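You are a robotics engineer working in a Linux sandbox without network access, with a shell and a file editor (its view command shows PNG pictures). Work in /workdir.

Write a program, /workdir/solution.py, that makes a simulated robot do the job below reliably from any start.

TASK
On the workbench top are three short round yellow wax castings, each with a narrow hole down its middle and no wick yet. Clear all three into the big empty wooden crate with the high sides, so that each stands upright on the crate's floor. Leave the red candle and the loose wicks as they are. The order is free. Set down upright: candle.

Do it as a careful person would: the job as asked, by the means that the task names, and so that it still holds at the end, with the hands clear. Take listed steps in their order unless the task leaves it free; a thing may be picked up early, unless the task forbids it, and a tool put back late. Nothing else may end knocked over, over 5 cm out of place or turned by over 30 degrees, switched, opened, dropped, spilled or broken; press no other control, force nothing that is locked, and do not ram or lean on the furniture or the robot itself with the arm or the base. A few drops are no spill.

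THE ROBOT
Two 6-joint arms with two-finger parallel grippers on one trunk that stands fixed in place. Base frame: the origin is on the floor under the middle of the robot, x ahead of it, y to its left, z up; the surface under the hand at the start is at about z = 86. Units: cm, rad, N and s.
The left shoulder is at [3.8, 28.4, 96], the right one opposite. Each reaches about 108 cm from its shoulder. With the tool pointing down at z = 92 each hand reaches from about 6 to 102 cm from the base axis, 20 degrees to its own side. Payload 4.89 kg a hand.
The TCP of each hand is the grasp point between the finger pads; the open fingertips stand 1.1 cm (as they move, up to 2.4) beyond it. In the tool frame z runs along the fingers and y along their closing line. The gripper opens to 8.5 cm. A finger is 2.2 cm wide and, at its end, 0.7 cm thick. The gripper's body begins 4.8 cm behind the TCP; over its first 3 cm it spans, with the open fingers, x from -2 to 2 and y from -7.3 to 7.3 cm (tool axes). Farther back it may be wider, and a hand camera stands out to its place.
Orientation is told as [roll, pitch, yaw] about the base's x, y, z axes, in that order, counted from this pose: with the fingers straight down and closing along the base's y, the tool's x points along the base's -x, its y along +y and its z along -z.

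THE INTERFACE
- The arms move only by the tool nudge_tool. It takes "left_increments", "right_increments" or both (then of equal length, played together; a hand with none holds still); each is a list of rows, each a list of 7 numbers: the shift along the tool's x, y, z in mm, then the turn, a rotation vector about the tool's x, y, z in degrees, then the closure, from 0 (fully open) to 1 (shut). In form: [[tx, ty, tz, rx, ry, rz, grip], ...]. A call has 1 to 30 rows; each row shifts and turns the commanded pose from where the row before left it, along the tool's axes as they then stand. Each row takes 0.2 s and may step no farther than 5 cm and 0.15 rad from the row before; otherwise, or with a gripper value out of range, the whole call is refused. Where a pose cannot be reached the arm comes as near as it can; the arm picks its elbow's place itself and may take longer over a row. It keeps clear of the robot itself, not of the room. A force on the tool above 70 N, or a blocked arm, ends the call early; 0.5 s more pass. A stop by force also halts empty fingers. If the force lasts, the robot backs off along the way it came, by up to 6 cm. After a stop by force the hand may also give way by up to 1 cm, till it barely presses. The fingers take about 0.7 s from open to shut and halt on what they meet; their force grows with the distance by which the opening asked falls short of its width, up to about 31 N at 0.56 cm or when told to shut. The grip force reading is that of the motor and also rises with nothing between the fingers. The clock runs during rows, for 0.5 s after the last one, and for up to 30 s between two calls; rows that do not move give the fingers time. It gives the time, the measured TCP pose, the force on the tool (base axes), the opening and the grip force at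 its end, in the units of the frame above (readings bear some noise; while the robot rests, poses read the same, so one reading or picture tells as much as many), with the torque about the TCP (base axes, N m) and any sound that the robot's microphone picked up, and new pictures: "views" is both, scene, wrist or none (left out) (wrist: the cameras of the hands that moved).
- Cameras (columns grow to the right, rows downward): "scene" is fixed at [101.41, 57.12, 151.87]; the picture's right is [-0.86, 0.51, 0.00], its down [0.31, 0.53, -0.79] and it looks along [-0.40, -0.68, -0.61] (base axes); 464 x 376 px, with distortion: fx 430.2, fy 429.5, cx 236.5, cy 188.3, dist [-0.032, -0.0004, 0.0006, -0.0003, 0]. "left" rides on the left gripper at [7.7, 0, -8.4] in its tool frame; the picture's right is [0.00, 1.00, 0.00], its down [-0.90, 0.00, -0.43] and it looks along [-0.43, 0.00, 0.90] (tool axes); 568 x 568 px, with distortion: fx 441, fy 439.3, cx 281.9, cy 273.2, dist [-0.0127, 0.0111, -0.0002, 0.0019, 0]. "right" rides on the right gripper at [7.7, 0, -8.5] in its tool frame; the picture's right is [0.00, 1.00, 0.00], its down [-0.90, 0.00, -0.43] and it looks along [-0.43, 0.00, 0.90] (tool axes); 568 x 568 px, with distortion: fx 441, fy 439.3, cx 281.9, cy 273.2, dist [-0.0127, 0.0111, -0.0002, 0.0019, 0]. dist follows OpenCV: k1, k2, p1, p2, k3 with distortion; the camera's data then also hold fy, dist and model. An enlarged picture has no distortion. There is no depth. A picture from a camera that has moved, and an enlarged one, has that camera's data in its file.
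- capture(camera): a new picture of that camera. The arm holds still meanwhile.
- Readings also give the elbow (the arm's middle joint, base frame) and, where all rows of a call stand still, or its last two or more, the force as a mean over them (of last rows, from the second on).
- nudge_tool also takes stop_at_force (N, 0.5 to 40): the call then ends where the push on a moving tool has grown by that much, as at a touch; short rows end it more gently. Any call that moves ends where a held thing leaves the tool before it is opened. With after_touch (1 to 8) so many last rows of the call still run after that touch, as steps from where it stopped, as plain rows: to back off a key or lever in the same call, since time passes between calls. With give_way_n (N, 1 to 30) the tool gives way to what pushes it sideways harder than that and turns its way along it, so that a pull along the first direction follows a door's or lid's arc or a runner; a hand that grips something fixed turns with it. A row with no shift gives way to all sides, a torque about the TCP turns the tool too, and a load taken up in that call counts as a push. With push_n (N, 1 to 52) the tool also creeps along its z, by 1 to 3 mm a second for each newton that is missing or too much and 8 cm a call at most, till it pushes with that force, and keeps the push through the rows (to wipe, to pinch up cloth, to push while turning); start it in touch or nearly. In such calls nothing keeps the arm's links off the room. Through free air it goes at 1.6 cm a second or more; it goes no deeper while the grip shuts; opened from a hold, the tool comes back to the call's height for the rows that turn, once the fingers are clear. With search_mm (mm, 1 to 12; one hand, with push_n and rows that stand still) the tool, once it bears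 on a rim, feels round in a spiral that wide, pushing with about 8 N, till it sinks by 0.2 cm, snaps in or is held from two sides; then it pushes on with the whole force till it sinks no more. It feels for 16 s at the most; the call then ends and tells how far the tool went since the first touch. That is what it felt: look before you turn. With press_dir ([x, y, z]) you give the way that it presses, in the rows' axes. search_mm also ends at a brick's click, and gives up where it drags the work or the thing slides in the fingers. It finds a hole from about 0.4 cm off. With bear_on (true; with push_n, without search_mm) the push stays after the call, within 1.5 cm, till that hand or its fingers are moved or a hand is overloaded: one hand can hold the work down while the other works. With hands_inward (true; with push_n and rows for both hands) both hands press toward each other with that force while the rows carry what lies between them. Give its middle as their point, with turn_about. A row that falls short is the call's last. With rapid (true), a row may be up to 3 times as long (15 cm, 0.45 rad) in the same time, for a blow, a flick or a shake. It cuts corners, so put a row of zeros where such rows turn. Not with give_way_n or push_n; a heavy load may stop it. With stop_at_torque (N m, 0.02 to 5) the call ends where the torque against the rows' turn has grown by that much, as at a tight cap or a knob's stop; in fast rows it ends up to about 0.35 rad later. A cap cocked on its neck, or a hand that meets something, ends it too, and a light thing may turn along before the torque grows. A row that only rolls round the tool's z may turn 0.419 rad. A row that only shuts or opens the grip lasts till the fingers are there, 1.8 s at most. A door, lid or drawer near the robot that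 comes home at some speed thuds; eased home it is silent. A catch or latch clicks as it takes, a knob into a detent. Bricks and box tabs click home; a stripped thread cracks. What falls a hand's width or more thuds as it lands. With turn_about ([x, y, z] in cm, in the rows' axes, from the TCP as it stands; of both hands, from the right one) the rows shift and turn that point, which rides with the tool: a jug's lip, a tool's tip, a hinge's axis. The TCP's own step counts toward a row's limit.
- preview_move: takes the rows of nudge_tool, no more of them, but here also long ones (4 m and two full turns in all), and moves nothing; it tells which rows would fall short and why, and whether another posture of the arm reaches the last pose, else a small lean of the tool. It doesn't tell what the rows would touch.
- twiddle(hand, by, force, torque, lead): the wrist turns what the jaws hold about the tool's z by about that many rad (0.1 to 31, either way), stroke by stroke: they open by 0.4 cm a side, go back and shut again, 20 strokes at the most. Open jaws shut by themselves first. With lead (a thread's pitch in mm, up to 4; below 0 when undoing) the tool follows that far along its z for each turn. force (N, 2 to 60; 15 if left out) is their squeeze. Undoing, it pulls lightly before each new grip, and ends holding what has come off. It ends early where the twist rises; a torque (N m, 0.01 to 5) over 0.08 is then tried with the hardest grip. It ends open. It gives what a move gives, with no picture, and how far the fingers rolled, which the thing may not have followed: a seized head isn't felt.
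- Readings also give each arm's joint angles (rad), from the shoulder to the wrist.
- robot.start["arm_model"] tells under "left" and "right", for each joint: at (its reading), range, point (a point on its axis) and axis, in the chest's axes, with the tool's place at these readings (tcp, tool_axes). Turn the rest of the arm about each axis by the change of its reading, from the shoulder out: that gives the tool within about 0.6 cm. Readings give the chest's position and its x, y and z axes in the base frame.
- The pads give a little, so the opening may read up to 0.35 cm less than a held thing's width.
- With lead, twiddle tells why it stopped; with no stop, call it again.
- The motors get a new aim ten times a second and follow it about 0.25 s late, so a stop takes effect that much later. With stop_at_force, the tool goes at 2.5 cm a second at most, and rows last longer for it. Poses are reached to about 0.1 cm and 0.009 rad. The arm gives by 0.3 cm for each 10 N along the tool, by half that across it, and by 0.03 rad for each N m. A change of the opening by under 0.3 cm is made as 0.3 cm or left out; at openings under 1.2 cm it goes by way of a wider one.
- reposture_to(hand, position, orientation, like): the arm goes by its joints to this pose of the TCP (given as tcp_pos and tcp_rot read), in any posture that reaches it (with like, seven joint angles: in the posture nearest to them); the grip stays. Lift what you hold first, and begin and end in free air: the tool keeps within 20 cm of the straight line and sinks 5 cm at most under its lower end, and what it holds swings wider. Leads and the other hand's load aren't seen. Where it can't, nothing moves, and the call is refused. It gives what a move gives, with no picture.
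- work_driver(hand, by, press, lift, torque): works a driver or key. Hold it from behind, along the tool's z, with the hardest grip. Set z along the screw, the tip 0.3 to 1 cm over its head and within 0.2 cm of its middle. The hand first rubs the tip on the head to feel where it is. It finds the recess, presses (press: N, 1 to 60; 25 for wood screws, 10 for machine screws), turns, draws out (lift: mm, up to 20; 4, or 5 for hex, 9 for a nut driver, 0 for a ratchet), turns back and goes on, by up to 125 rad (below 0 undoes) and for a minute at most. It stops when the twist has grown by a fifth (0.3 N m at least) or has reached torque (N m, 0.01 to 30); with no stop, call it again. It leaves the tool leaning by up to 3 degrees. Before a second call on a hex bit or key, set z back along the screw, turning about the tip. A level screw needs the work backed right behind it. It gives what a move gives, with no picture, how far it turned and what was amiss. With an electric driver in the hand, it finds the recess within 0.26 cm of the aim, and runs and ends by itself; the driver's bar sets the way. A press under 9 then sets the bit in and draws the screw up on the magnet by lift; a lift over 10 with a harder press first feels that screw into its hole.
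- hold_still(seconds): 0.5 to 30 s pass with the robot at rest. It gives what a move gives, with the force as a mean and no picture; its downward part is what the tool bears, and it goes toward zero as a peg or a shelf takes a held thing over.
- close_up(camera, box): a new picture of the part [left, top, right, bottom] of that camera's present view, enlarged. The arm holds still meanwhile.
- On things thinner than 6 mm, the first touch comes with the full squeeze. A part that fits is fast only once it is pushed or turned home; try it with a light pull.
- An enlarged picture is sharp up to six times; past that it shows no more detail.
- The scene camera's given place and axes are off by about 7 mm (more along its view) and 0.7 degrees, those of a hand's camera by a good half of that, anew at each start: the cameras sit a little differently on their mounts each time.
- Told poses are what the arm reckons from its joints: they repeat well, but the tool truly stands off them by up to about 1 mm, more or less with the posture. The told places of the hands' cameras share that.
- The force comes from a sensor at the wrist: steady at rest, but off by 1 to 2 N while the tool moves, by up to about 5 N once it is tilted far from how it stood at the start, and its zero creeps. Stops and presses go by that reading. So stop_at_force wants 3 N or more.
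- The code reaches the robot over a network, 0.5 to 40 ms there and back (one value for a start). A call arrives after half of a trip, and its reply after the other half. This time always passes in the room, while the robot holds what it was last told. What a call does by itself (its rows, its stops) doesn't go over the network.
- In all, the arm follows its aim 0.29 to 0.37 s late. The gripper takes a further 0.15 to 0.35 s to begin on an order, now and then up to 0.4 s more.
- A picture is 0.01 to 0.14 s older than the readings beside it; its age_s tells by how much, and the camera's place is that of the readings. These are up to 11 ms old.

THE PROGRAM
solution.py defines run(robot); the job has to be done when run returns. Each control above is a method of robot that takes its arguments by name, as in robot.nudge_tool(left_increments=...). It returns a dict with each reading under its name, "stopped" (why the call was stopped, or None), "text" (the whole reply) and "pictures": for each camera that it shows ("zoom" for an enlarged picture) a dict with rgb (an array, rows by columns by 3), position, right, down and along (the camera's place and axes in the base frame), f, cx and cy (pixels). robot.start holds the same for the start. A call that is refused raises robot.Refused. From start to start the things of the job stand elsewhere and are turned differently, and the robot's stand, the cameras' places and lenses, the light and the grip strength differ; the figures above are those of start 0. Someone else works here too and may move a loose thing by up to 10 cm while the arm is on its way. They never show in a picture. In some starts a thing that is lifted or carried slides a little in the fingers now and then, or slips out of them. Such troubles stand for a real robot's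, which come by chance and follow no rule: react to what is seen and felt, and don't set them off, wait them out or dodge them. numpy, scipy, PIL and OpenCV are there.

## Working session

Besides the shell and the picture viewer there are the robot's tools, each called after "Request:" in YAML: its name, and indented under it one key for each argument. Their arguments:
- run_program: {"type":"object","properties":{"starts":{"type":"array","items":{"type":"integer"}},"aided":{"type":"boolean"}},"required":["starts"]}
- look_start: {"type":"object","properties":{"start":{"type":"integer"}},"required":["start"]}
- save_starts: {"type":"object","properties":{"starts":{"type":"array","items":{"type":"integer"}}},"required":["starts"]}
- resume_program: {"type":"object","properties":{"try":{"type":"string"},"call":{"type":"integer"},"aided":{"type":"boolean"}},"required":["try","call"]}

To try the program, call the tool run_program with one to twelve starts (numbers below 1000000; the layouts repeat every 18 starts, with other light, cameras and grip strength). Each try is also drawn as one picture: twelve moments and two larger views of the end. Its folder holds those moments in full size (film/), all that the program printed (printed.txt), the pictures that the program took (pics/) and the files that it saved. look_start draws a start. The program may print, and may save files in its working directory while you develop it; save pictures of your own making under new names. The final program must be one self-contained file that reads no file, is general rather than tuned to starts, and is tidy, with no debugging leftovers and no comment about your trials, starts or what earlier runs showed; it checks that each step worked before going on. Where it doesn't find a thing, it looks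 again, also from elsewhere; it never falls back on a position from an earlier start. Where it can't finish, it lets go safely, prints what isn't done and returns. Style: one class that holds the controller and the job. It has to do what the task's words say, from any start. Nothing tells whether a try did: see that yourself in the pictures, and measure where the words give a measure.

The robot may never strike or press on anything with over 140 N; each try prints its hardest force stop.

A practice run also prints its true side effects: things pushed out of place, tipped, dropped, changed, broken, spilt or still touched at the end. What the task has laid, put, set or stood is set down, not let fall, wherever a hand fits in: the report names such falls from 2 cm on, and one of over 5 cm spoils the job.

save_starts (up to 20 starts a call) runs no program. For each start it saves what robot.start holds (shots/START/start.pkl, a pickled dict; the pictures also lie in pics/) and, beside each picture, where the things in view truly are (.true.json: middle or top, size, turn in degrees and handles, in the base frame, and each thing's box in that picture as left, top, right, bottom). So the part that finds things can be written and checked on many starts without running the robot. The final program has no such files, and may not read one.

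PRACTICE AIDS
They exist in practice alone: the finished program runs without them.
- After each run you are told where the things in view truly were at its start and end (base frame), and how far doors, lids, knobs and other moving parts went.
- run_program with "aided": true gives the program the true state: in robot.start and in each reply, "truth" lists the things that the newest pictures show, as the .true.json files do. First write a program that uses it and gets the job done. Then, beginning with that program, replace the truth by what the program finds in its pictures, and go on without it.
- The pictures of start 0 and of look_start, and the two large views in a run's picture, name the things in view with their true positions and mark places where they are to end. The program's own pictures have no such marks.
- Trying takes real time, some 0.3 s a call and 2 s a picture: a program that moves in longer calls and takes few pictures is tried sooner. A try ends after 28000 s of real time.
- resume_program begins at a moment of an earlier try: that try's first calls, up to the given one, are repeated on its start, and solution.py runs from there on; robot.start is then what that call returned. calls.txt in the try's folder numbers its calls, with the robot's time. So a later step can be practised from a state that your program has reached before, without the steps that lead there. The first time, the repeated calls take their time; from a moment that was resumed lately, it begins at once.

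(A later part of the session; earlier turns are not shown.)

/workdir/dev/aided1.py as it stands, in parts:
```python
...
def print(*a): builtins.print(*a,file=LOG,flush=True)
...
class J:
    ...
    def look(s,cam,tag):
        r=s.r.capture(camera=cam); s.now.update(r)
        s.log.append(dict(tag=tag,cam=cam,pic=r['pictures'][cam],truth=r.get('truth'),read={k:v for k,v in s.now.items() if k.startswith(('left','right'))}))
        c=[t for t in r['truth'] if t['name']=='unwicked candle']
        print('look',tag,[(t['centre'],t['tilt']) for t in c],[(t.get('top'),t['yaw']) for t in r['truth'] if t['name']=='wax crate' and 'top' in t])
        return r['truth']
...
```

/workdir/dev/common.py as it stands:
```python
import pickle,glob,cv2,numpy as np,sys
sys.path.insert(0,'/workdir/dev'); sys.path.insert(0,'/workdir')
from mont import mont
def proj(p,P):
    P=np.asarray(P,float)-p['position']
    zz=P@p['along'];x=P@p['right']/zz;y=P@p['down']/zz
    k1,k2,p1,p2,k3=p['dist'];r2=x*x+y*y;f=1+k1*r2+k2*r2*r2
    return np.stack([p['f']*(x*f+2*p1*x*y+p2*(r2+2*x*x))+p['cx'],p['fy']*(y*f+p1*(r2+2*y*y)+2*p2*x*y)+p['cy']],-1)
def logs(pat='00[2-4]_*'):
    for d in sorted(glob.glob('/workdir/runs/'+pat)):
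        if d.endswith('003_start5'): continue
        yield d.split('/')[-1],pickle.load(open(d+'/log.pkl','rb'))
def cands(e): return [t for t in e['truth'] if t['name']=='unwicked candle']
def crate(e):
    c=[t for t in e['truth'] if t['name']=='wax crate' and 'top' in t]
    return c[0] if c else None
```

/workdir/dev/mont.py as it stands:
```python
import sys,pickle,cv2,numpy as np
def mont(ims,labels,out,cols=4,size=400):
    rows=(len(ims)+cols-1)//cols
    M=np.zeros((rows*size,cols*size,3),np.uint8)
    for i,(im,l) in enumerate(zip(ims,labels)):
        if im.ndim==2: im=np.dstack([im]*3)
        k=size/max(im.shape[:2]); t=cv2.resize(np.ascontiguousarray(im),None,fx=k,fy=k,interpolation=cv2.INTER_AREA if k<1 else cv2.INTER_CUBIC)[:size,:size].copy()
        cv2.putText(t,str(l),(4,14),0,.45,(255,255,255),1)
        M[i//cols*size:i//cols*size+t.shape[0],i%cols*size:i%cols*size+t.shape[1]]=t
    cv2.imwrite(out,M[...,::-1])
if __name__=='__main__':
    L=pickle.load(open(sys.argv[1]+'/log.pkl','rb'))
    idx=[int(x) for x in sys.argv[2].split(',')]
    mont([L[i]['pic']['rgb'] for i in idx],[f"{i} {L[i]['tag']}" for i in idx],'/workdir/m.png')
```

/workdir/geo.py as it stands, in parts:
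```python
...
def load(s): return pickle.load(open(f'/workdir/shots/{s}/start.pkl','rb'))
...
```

View /workdir/m.png

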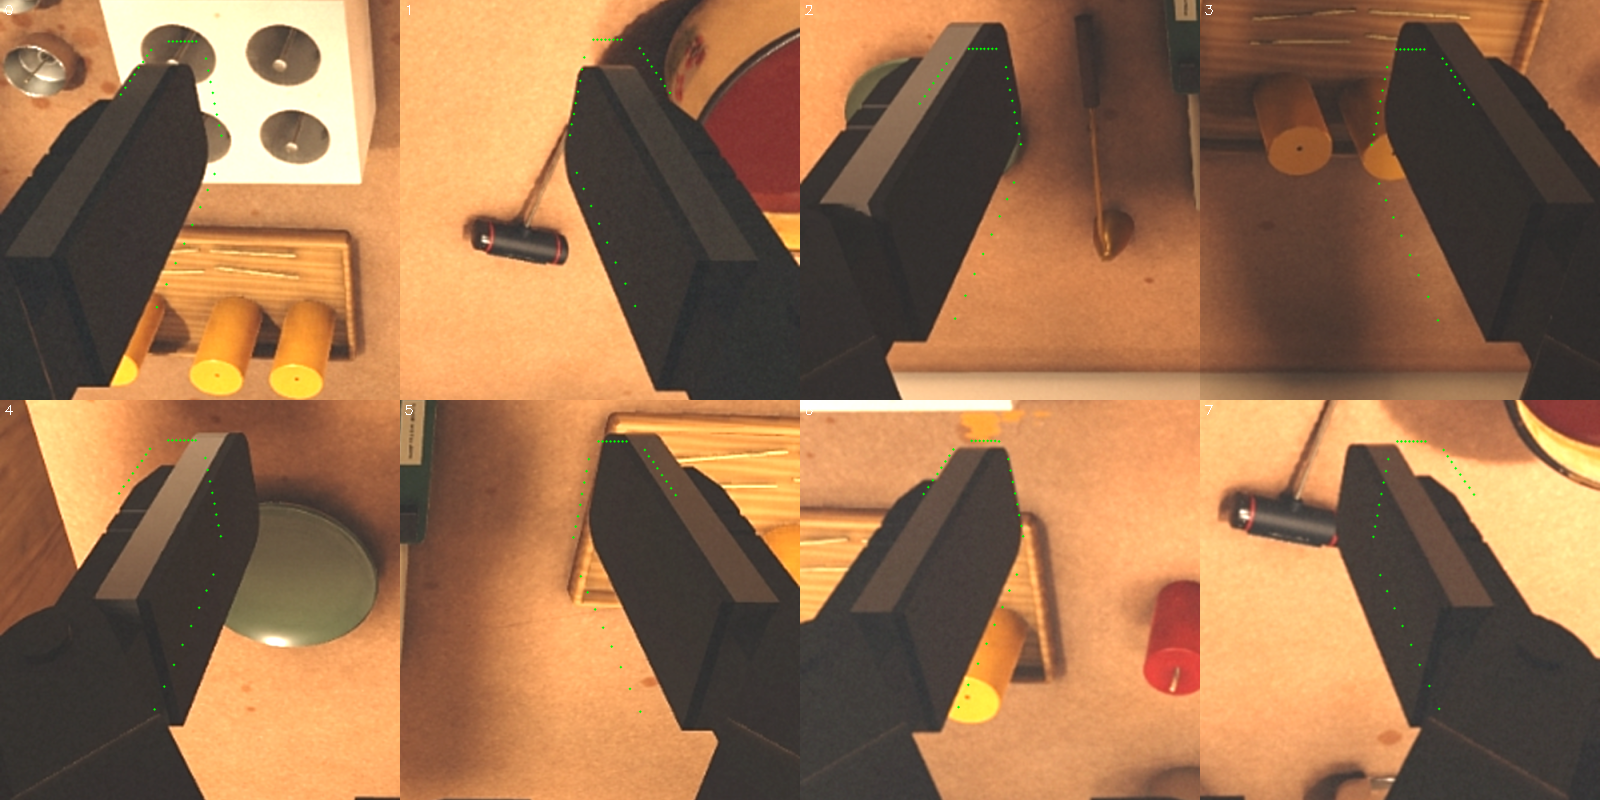

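```bash
cd /workdir; cat > dev/p1.py <<'E'
"""Clears the three yellow wax castings into the wooden crate, upright.

Lengths are in cm and angles in rad, in the base frame. A hand pose is a TCP
position, a yaw and a lean about the closing line of the fingers, which so
stays level. A positive lean brings the hand camera above the fingers.
"""
from types import SimpleNamespace

import cv2
import numpy as np
from scipy import ndimage
from scipy.spatial.transform import Rotation

UP = np.array([0.0, 0.0, 1.0])
HANDS = {"left": 1, "right": -1}

BENCH = 86.0                    # height of the bench top
CLEAR = 97.0                    # everything on the bench is lower, with room to spare
TRAVEL = 101.0                  # lowest TCP height for moves across the bench
COUNT = 3
RADIUS, HEIGHT, DISH = 1.85, 5.15, 0.2      # a casting; its top is dished, its foot flat
CRATE = SimpleNamespace(half=np.array([16.0, 11.0]), wall=0.8, rim=7.0, floor=0.4)
TRAY = SimpleNamespace(half=np.array([10.0, 6.5]), wall=0.5, rim=1.6, floor=0.4)

OPEN = 8.5
PAD_LENGTH, PAD_HALF_WIDTH = 3.75, 1.1
CAMERA = np.array([7.7, 0.0, -8.45])        # in the tool frame
GRID_ORIGIN, GRID_SHAPE = np.array([10.0, -60.0, BENCH + 0.5]), (106, 121, 10)


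class Trouble(Exception):
    """A step went wrong in a way that calls for a fresh look."""


def dot(a, b):
    return (a * b).sum(-1)


def norm(v):
    return np.linalg.norm(v, axis=-1)


def unit(v):
    return v / (norm(v)[..., None] + 1e-9)


def wrap(angle):
    return (angle + np.pi) % (2 * np.pi) - np.pi


def level(heading):
    """Level unit vectors with these headings."""
    return np.stack([np.cos(heading), np.sin(heading), np.zeros_like(heading)], -1)


def heading_of(v):
    return np.arctan2(v[..., 1], v[..., 0])


def orientation(yaw, lean):
    """Matrices whose columns are the tool's axes."""
    yaw, lean = np.broadcast_arrays(np.asarray(yaw, float), np.asarray(lean, float))
    back, cos, sin = -level(yaw), np.cos(lean)[..., None], np.sin(lean)[..., None]
    return np.stack([cos * back + sin * UP, level(yaw + np.pi / 2), sin * back - cos * UP], -1)


def combinations(*axes):
    """Every combination of the given values, as one flat array for each axis."""
    return [grid.ravel() for grid in np.meshgrid(*axes, indexing="ij")]


def corner_distance(a, b):
    """Signed distance to the region where both a and b are negative."""
    return np.hypot(np.maximum(a, 0), np.maximum(b, 0)) + np.minimum(np.maximum(a, b), 0)


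def fingertip(opening):
    """How far the fingertips stand beyond the TCP; they swing out as they close."""
    return np.sqrt(5.75 ** 2 - (opening / 2 - 0.57) ** 2) - 3.3


def half_height(axis):
    """How far a casting with this axis reaches below its middle."""
    up = np.minimum(np.abs(axis[..., 2]), 1)
    return HEIGHT / 2 * up + RADIUS * np.sqrt(1 - up ** 2)


class CastingJob:
    def __init__(self, robot):
        self.robot = robot
        self.now = dict(robot.start)
        self.random = np.random.default_rng(0)
        self.arms = {hand: self.measure_arm(robot.start, hand) for hand in HANDS}
        self.closure = {hand: 0.0 for hand in HANDS}
        self.hand = None
        self.held = None
        self.castings = []
        self.crate = self.tray = None
        self.upset = False
        self.forget_clutter()
        self.tints, self.mounts = {}, {}
        for camera, picture in robot.start["pictures"].items():
            self.tints[camera] = self.bench_tint(picture)
            if camera in HANDS:
                self.mounts[camera] = self.calibrate(camera, picture)

    # ---------------------------------------------------------------- pictures

    def climb(self, score, start, spread, rounds=10, tries=48):
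        """Maximises a score, given for rows of parameters, by a narrowing random search."""
        best, spread = np.array(start, float), np.array(spread, float)
        for _ in range(rounds):
            trial = best + spread * self.random.standard_normal((tries, len(best)))
            trial[0] = best
            elite = trial[np.argsort(-score(trial))[:tries // 8]]
            best, spread = elite.mean(0), 0.5 * (spread + elite.std(0))
        return best, float(score(best[None])[0])

    @staticmethod
    def channels(picture, black=None, blur=1.3):
        """Red, green and blue with the camera's black level taken off, and that level."""
        light = (cv2.GaussianBlur(picture["rgb"].astype(np.float32), (0, 0), blur) / 255) ** 2.2
        if black is None:
            black = np.percentile(light[::3, ::3].reshape(-1, 3), 1, axis=0)
        return *np.moveaxis(np.maximum(light - 0.9 * black, 1e-4) ** (1 / 2.2), -1, 0), black

    def bench_tint(self, picture):
        """Gains for green and blue that give the bench its usual colour."""
        red, green, blue, _ = self.channels(picture)
        bench = (blue < 0.62 * red) & (green > 0.5 * red) & (red > 0.25)
        if bench.mean() < 0.1:
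            return 1.0, 1.0
        return 0.645 / np.median((green / red)[bench]), 0.375 / np.median((blue / red)[bench])

    def calibrate(self, hand, picture):
        """The hand camera's offset from its told place (tool axes), from the pads it sees."""
        red, _, blue, _ = self.channels(picture)
        view = SimpleNamespace(**picture, maps=np.clip(red - blue, 0, 0.25).astype(np.float32))
        opening = self.now[hand + "_opening"]
        inner, tip = opening / 2, fingertip(opening)
        edges = []
        for side, t in zip(*combinations([1, -1], np.linspace(0, 1, 8))):
            edges += [[1.0, side * (inner + 0.2 + 0.35 * t), tip, 0.7, 0, 0.7]] * 2
            edges += [[0.7 - 1.3 * t, side * inner, tip, 0, -0.7 * side, 0.7],
                      [-1.1, side * inner, tip - 0.6 - 2.6 * t, -0.5, -0.85 * side, 0],
                      [1.1, side * (inner + 0.72), tip - 0.4 - 0.9 * t, 0.3, 0.95 * side, 0]]
        position, axes = self.tool(hand)
        edges = np.array(edges)
        points, outward = position + edges[:, :3] @ axes.T, edges[:, 3:] @ axes.T

        def contrast(offsets, gaps):
            at = points - (offsets @ axes.T)[:, None]
            steps = [self.sample(view, at + gap * outward) - self.sample(view, at - gap * outward)
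                     for gap in gaps]
            return np.tanh(np.array(steps) / 0.15).mean((0, 2))

        coarse = np.stack(combinations(*[np.linspace(-1.2, 1.2, 13)] * 3), -1)
        start = coarse[contrast(coarse, (0.1, 0.2)).argmax()]
        offset, fit = self.climb(lambda x: contrast(x, (0.04, 0.1)), start, [0.15] * 3, 14)
        return offset if fit > 0.3 else np.zeros(3)

    def develop(self, camera, picture, black=None, blur=1.3):
        """A view: the camera's data, and maps of waxiness, brightness and what isn't hidden.

        Waxiness is the lack of blue, which hardly changes with shading: about 0.62
        for the bench, 0.73 for wood, 0.87 for the wax and less for anything else.
        """
        view = SimpleNamespace(**{"fy": picture["f"], "dist": np.zeros(5), **picture})
        view.camera = camera
        red, green, blue, view.black = self.channels(picture, black, blur)
        green_gain, blue_gain = self.tints[camera]
        green = green_gain * green / red
        warm = np.clip(np.minimum(green - 0.42, 0.9 - green) / 0.06, 0, 1)
        waxiness = 0.4 + warm * np.clip(0.6 - blue_gain * blue / red, 0, 1)
        shown = np.ones(red.shape, np.uint8)
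        if camera in HANDS:
            position, axes = self.tool(camera)
            view.position = view.position + axes @ self.mounts[camera]
            for part in self.finger_parts(self.now[camera + "_opening"]):
                pixels = np.stack(self.project(view, position + part @ axes.T), -1)
                cv2.fillConvexPoly(shown, cv2.convexHull(pixels.astype(np.int32)), 0)
        view.maps = np.dstack([waxiness, np.log(red + 0.05), shown]).astype(np.float32)
        return view

    @staticmethod
    def finger_parts(opening):
        """Corners (tool frame) of convex parts that cover what a hand camera sees of its hand."""
        inner, tip = opening / 2, fingertip(opening)
        outlines = [(1.25, [(-0.1, 0.1), (0.9, 0.1), (1.0, -3.9), (-0.1, -3.9)]),
                    (1.3, [(0.5, -1.2), (1.7, -1.7), (2.1, -3.6), (0.3, -3.9)]),
                    (2.1, [(0.1, -3.7), (2.6, -3.7), (3.6, -4.6), (3.6, -6.5), (-0.4, -6.5)])]
        parts = [np.array([[x, side * (inner + y), tip + z] for y, z in outline for x in (-half, half)])
                 for half, outline in outlines for side in (1, -1)]
        return parts + [np.stack(combinations([-3.8, 0], [-6, 6], [-5.9, -9]), -1)]

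    @staticmethod
    def project(view, points):
        ray = points - view.position
        depth = np.maximum(ray @ view.along, 1e-3)
        x, y = (np.clip(ray @ axis / depth, -3, 3) for axis in (view.right, view.down))
        k1, k2, p1, p2, _ = view.dist
        r2 = np.minimum(x * x + y * y, 1.0)
        scale = 1 + k1 * r2 + k2 * r2 * r2
        return (view.f * (x * scale + 2 * p1 * x * y + p2 * (r2 + 2 * x * x)) + view.cx,
                view.fy * (y * scale + p1 * (r2 + 2 * y * y) + 2 * p2 * x * y) + view.cy)

    def sample(self, view, points):
        """The view's maps where a 2-D array of points appears; zero outside the picture."""
        column, row = (c.astype(np.float32) for c in self.project(view, points))
        values = cv2.remap(view.maps, column, row, cv2.INTER_LINEAR)
        return np.moveaxis(values, -1, 0) if values.ndim == 3 else values

    def across(self, view, points, step):
        """Waxiness inside and outside an edge, its step in brightness, and whether it shows."""
        inside, outside = self.sample(view, points - step), self.sample(view, points + step)
        edge = np.tanh(np.abs(inside[1] - outside[1]) / 0.25)
        return inside[0], outside[0], edge, (inside[2] > 0.99) & (outside[2] > 0.99)

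    # ---------------------------------------------------------------- castings

    @staticmethod
    def outline(eye, middles, axes):
        """Edge points of castings, their outward normals as seen from the eye, and the
        length that each stands for on the silhouette and on a rim inside it."""
        middles, axes = middles[:, None], axes[:, None]
        sideways = unit(np.cross(axes, eye - middles) + 1e-6)
        facing = np.cross(sideways, axes)
        angles = (np.arange(28)[:, None] + 0.5) * 2 * np.pi / 28
        ring = np.cos(angles) * facing + np.sin(angles) * sideways
        pieces = []
        for end in (axes, -axes):
            points = middles + HEIGHT / 2 * end + RADIUS * ring
            sight = unit(eye - points)
            normals = np.cross(np.cross(axes, ring), sight)
            length = norm(normals) * RADIUS * 2 * np.pi / 28
            face, flank = dot(end, sight) > 0, dot(ring, sight) > 0
            normals = unit(normals) * np.sign(dot(normals, ring + end))[..., None]
            pieces.append((points, normals, length * (face != flank), length * (face & flank)))
        cos = np.minimum(RADIUS / (dot(facing, eye - middles) + 1e-9), 1)[..., None]
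        for side in (sideways, -sideways):
            normals = cos * facing + np.sqrt(1 - cos ** 2) * side
            points = middles + RADIUS * normals + (np.arange(10)[:, None] - 4.5) * HEIGHT / 10 * axes
            length = norm(np.cross(axes, unit(eye - points))) * HEIGHT / 10 * (cos[..., 0] < 1)
            pieces.append((points, np.broadcast_to(normals, points.shape), length, 0 * length))
        return [np.concatenate(piece, 1) for piece in zip(*pieces)]

    def casting_match(self, view, middles, axes, slack=0.0):
        """How well castings in these poses fit the view: about 1 at best."""
        points, normals, silhouette, rim = self.outline(view.position, middles, axes)
        pixel = norm(middles - view.position)[:, None, None] / view.f
        total = 0
        for gap in (2 * pixel + slack / 2, 4 * pixel + slack):
            inside, outside, edge, shown = self.across(view, points, gap * normals)
            colour = np.tanh((inside - np.maximum(outside, 0.6)) / 0.12)
            colour *= np.clip((inside - 0.7) / 0.08, 0, 1)
            gain = (shown * (silhouette * colour + 0.2 * (silhouette + rim) * edge)).sum(1)
            total += gain / np.maximum((shown * silhouette).sum(1), 0.6 * silhouette.sum(1))
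        return total / 2

    def visible_share(self, view, casting):
        points, _, silhouette, _ = self.outline(view.position, casting.middle[None], casting.axis[None])
        return float((self.sample(view, points)[2] * silhouette).sum() / silhouette.sum())

    def fit_free(self, views, middle, axis, shift, turn, slack=0.0):
        """Refines a casting's middle and axis; returns them and the match."""
        def match(x):
            return np.mean([self.casting_match(v, x[:, :3], unit(x[:, 3:]), slack) for v in views], 0)

        best, fit = self.climb(match, [*middle, *axis], [shift] * 3 + [turn] * 3, 14, 64)
        return best[:3], unit(best[3:]), fit

    def fit_resting(self, view, seed):
        """The standing or lying casting that best fits the view near a seed on the bench."""
        def poses(x, lying):
            axes = level(x[:, 2]) if lying else np.tile(UP, (len(x), 1))
            middles = np.c_[x[:, :2], self.floor(x[:, :2]) + half_height(axes)]
            return middles, axes

        fits = []
        for lying in (False, True):
            steps = np.linspace(-1.2, 1.2, 5)
            turns = np.arange(0, np.pi, np.pi / 10) if lying else [0.0]
            coarse = np.stack(combinations(seed[0] + steps, seed[1] + steps, turns), -1)
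            start = coarse[self.casting_match(view, *poses(coarse, lying), 0.4).argmax()]
            best, fit = self.climb(lambda x: self.casting_match(view, *poses(x, lying), 0.05),
                                   start, [0.3, 0.3, 0.15], 7, 32)
            fits.append((fit - 0.05 * lying, *(p[0] for p in poses(best[None], lying))))
        fit, middle, axis = max(fits, key=lambda f: f[0])
        return SimpleNamespace(middle=middle, axis=axis, fit=fit)

    def wax_spots(self, view):
        """Places on the bench where the view shows a blob of wax colour, the plainest first."""
        x, y = np.meshgrid(np.arange(10, 116, 0.25), np.arange(-60, 61, 0.25), indexing="ij")
        waxiness, _, shown = self.sample(view, np.stack([x, y, np.full_like(x, BENCH + 3)], -1))
        wax = np.clip((waxiness - 0.72) / 0.12, 0, 1) * shown
        blob = ndimage.gaussian_filter(wax, 4)
        strength = blob - ndimage.gaussian_filter(wax, 14)
        peaks = (blob == ndimage.maximum_filter(blob, 13)) & (blob > 0.4) & (strength > 0.15)
        return np.c_[x[peaks], y[peaks]][np.argsort(-strength[peaks])[:8]]

    def find_castings(self, view):
        found = [self.fit_resting(view, seed) for seed in self.wax_spots(view)]
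        kept = []
        for casting in sorted(found, key=lambda c: -c.fit):
            if casting.fit > 0.5 and all(norm(casting.middle - k.middle) > 3.2 for k in kept):
                kept.append(casting)
        return kept

    # ------------------------------------------------------------ crate and tray

    def box_match(self, view, shape, poses, gaps):
        """How well open wooden boxes at rows of (x, y, yaw) fit, and the share that shows."""
        along = (np.arange(14) - 6.5) / 7.5
        local = np.array([[*(shape.half * (normal + t * np.array(normal[::-1]))), *normal]
                          for normal in ((1, 0), (-1, 0), (0, 1), (0, -1)) for t in along])
        axes = np.stack([level(poses[:, 2]), level(poses[:, 2] + np.pi / 2)], 1)
        rim = np.c_[poses[:, :2], np.full(len(poses), BENCH + shape.rim)][:, None] + local[:, :2] @ axes
        normals = local[:, 2:] @ axes
        silhouette = rim - shape.rim * UP * (dot(view.position - rim, normals) > 0)[..., None]
        total = 0
        for gap in gaps:
            inside, outside, _, shown = self.across(view, silhouette, gap * normals)
            gain = np.tanh((inside - np.maximum(outside, 0.6)) / 0.06)
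            for edge in (rim, rim - shape.wall * normals):
                gain += 0.3 * self.across(view, edge, min(gap, shape.wall / 2) * normals)[2]
            total += (gain * shown).sum(1) / np.maximum(shown.sum(1), 0.3 * len(local))
        return total / len(gaps), shown.mean(1)

    def fit_box(self, view, shape, start, shift):
        pose, fit = self.climb(lambda x: self.box_match(view, shape, x, (0.2, 0.4))[0],
                               start, [shift, shift, shift / 15], 10, 32)
        share = float(self.box_match(view, shape, pose[None], (0.3,))[1][0])
        return SimpleNamespace(shape=shape, pose=pose, fit=fit, share=share)

    def find_box(self, view, shape):
        """The box of this shape that the view shows, or None."""
        x, y = np.meshgrid(np.arange(15, 110, 1.5), np.arange(-50, 51, 1.5), indexing="ij")
        waxiness, _, shown = self.sample(view, np.stack([x, y, np.full_like(x, BENCH + shape.rim)], -1))
        wood = ndimage.uniform_filter((waxiness > 0.66) * shown, 5) > 0.5
        spot, yaw = combinations(np.arange(wood.sum()), np.radians(np.arange(0, 180, 6)))
        if not len(spot):
            return None
        coarse = np.c_[x[wood][spot], y[wood][spot], yaw]
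        scores = []
        for chunk in np.array_split(coarse, len(coarse) // 4000 + 1):
            fit, share = self.box_match(view, shape, chunk, (1.0,))
            scores.append(fit * np.minimum(share + 0.3, 1))
        starts = coarse[np.argsort(-np.concatenate(scores))[:4]]
        box = max((self.fit_box(view, shape, start, 0.7) for start in starts), key=lambda b: b.fit)
        return box if box.fit > 0.75 and box.share > 0.55 else None

    @staticmethod
    def outside(box, points):
        """Signed level distance of points from the outer faces of a box."""
        offset = points[..., :2] - box.pose[:2]
        along, across = level(box.pose[2])[:2], level(box.pose[2] + np.pi / 2)[:2]
        return corner_distance(np.abs(offset @ along) - box.shape.half[0],
                               np.abs(offset @ across) - box.shape.half[1])

    def floor(self, points):
        """Height of the surface that a thing rests on at these places."""
        height = np.full(points.shape[:-1], BENCH)
        for box in filter(None, (self.crate, self.tray)):
            height[self.outside(box, points) < 0] = BENCH + box.shape.floor
        return height

    # ------------------------------------------------------------------- clutter

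    def forget_clutter(self):
        self.solid, self.empty = np.zeros(GRID_SHAPE, bool), np.zeros(GRID_SHAPE, bool)
        self.clutter = np.full(GRID_SHAPE, 20.0)

    def carve(self, view):
        """Updates the distance to the other things on the bench: they may fill
        every cell through which no view has shown bench, wood or wax."""
        margin = 5 if view.camera in HANDS else 11
        foreign = ((view.maps[..., 0] < 0.53) & (view.maps[..., 2] > 0)).astype(np.uint8)
        foreign = cv2.morphologyEx(foreign, cv2.MORPH_OPEN, np.ones((4, 4)))
        plain = cv2.erode(1 - foreign, np.ones((margin, margin))) * view.maps[..., 2]
        marks = SimpleNamespace(**{**vars(view), "maps": np.dstack([foreign, plain]).astype(np.float32)})
        cells = GRID_ORIGIN + np.moveaxis(np.indices(GRID_SHAPE), 0, -1)
        foreign, plain = self.sample(marks, cells.reshape(GRID_SHAPE[0], -1, 3)).reshape(2, *GRID_SHAPE)
        self.empty |= plain > 0.9
        if view.camera in HANDS:
            self.solid |= foreign > 0.5
        filled = np.logical_or.accumulate((self.solid & ~self.empty)[..., ::-1], 2)[..., ::-1]
        if filled.any():
            self.clutter = ndimage.distance_transform_edt(~filled) - 0.7

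    def room(self, points, ignore=None):
        """Distance from points to the nearest thing on the bench, but for one casting."""
        cells = np.moveaxis(points - GRID_ORIGIN, -1, 0)
        above = np.maximum(cells[2] - GRID_SHAPE[2] + 1, 0)
        room = np.hypot(np.maximum(ndimage.map_coordinates(self.clutter, cells, order=1, mode="nearest"), 0), above)
        for box in filter(None, (self.crate, self.tray)):
            wall = np.abs(self.outside(box, points) + box.shape.wall / 2) - box.shape.wall / 2
            room = np.minimum(room, corner_distance(wall, points[..., 2] - BENCH - box.shape.rim))
        for casting in self.castings:
            if casting is not ignore:
                offset = points - casting.middle
                room = np.minimum(room, corner_distance(np.abs(offset @ casting.axis) - HEIGHT / 2,
                                                        norm(np.cross(offset, casting.axis)) - RADIUS))
        return room

    # ---------------------------------------------------------------- kinematics

    @staticmethod
    def measure_arm(start, hand):
        """The lengths of an arm, from its model."""
        model = start["arm_model"][hand]
        point, axis = np.array(model["point"]), np.array(model["axis"])
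        upper, fore = (norm(np.cross(point[b] - point[a], axis[1])) for a, b in ((1, 3), (3, 4)))
        return SimpleNamespace(base=point[0] + start["chest position"], reach=upper + fore,
                               offset=(point[5] - point[0]) @ axis[1],
                               link=abs((point[6] - point[5]) @ axis[5]),
                               tool=(model["tcp"] - point[5]) @ np.array(model["tool_axes"])[:, 2],
                               roll=model["range"][6][1])

    def tool(self, hand):
        """The measured TCP position and tool axes."""
        turn = Rotation.from_euler("xyz", self.now[hand + "_tcp_rot"]).as_matrix()
        return np.array(self.now[hand + "_tcp_pos"]), turn @ orientation(0, 0)
E
cat > dev/t3.py <<'E'
from common import *
import time
from types import SimpleNamespace as NS
from p1 import *
def job(n):
    st=int(n.split('start')[1]); S=pickle.load(open(f'/workdir/shots/{st}/start.pkl','rb')); return CastingJob(NS(start=S))
def setcrate(j,e):
    c=crate(e)
    if c: j.crate=NS(shape=CRATE,pose=np.array([*c['top'][:2],np.radians(c['yaw'])]))
if __name__=='__main__':
  ims=[]
  for n,L in logs():
    j=job(n); out=[]
    for tag in('survey','hover','pre','around','placed'):
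        E=[]
        for e in L:
            if e['tag']!=tag: continue
            j.now.update(e['read']); h=e['cam']; v=j.develop(h,e['pic']); tcp,R=j.tool(h)
            c=min([np.array(t['centre']) for t in cands(e) if t['tilt']<10],key=lambda c:np.linalg.norm(c-tcp-[0,0,-1]-({'hover':13,'pre':5}.get(tag,0))*R[:,2]))-[0,0,.025]
            x,sc=j.climb(lambda x:j.casting_match(v,x,np.tile(UP,(len(x),1))),c,[.2,.2,.3],12)
            E.append([(x-c)@v.right,(x-c)@v.down,(x-c)@v.along,sc])
        out.append('%5.2f %5.2f %5.2f|%.2f'%(*np.mean(E,0)[:3],np.min(E,0)[3]))
    print(n[4:].ljust(8),'  '.join(out))
    if n in('004_start9','004_start12'):
        for tag in('survey','around','gripped','high'):
            e=[e for e in L if e['tag']==tag][0]; j.now.update(e['read']); v=j.develop(e['cam'],e['pic']); im=np.clip(v.rgb*1.5,0,255).astype('u1'); im[...,2][v.maps[...,2]<.5]+=70; ims.append(im)
  mont(ims,range(8),'/workdir/m.png',4,350)
E
time python3 dev/t3.py
```

```text
start0    0.11  0.00 -0.54|1.00  -0.06 -0.03 -0.57|0.88  -0.05 -0.10 -0.41|0.98  -0.04 -0.24 -0.30|0.88   0.03  0.02 -0.55|0.77
start1    0.24 -0.15  0.30|0.90  -0.03 -0.09 -0.51|0.84  -0.02 -0.11 -0.28|0.94  -0.03 -0.09 -0.03|0.84  -0.02 -0.20 -0.38|0.90
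start2    0.10 -0.02 -0.94|0.89   0.17 -0.00 -0.78|0.84   0.08 -0.14 -0.46|0.90   0.03 -0.17 -0.18|0.99   0.00 -0.24 -0.79|0.94
start3   -0.21  0.12 -0.97|0.88   0.05 -0.00 -0.91|0.80   0.05 -0.10 -0.49|0.77   0.03 -0.15 -0.20|0.96  -0.00 -0.24 -0.65|0.92
start4   -0.07 -0.04 -0.59|0.87  -0.01 -0.09 -0.50|0.85  -0.04 -0.19 -0.31|0.99  -0.03 -0.18 -0.08|0.94  -0.03 -0.22 -0.52|0.91
start6    0.02 -0.29 -1.10|0.95  -0.16 -0.14 -0.74|0.90  -0.23 -0.11 -0.50|0.86  -0.04 -0.24 -0.12|0.85  -0.25 -0.19 -0.84|0.78
start0    0.11 -0.12 -0.98|0.93  -0.10 -0.01 -0.68|0.87  -0.03 -0.12 -0.36|0.86  -0.05 -0.20 -0.24|0.76   0.03 -0.23 -0.71|0.95
start10   0.05 -0.10 -1.06|0.92  -0.14 -0.03 -0.47|0.90  -0.11 -0.14 -0.20|0.91  -0.08 -0.23 -0.08|0.89  -0.11 -0.23 -0.87|0.79
start12   0.15 -0.00 -1.26|0.96  -0.01 -0.08 -0.62|0.91   0.07 -0.16 -0.38|0.99   0.12 -0.26 -0.16|0.86   0.07 -0.37 -0.91|0.89
start15   0.21 -0.33 -1.02|0.95  -0.05 -0.26 -0.44|0.89  -0.04 -0.26 -0.19|0.97  -0.07 -0.31  0.03|0.79  -0.01 -0.39 -0.54|0.95
start6    0.03 -0.29 -1.22|0.94  -0.16 -0.16 -0.72|0.90  -0.07 -0.22 -0.38|1.02  -0.03 -0.29 -0.17|0.87  -0.10 -0.32 -0.89|0.89
start7   -0.02 -0.35 -1.66|0.96  -0.19 -0.23 -0.66|0.90  -0.09 -0.29 -0.51|0.97  -0.05 -0.37 -0.24|0.90  -0.18 -0.39 -0.91|0.89
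start8   -0.00 -0.34 -1.06|0.95  -0.18 -0.20 -0.61|0.91  -0.10 -0.23 -0.35|1.01  -0.08 -0.28 -0.15|0.86  -0.14 -0.41 -0.96|0.88
start9   -0.02 -0.19  0.01|0.90  -0.08 -0.13 -0.59|0.82  -0.08 -0.19 -0.28|0.95  -0.06 -0.22 -0.05|0.89  -0.06 -0.25 -0.62|0.98
real	0m8.206s
user	0m7.840s
sys	0m0.462s
```

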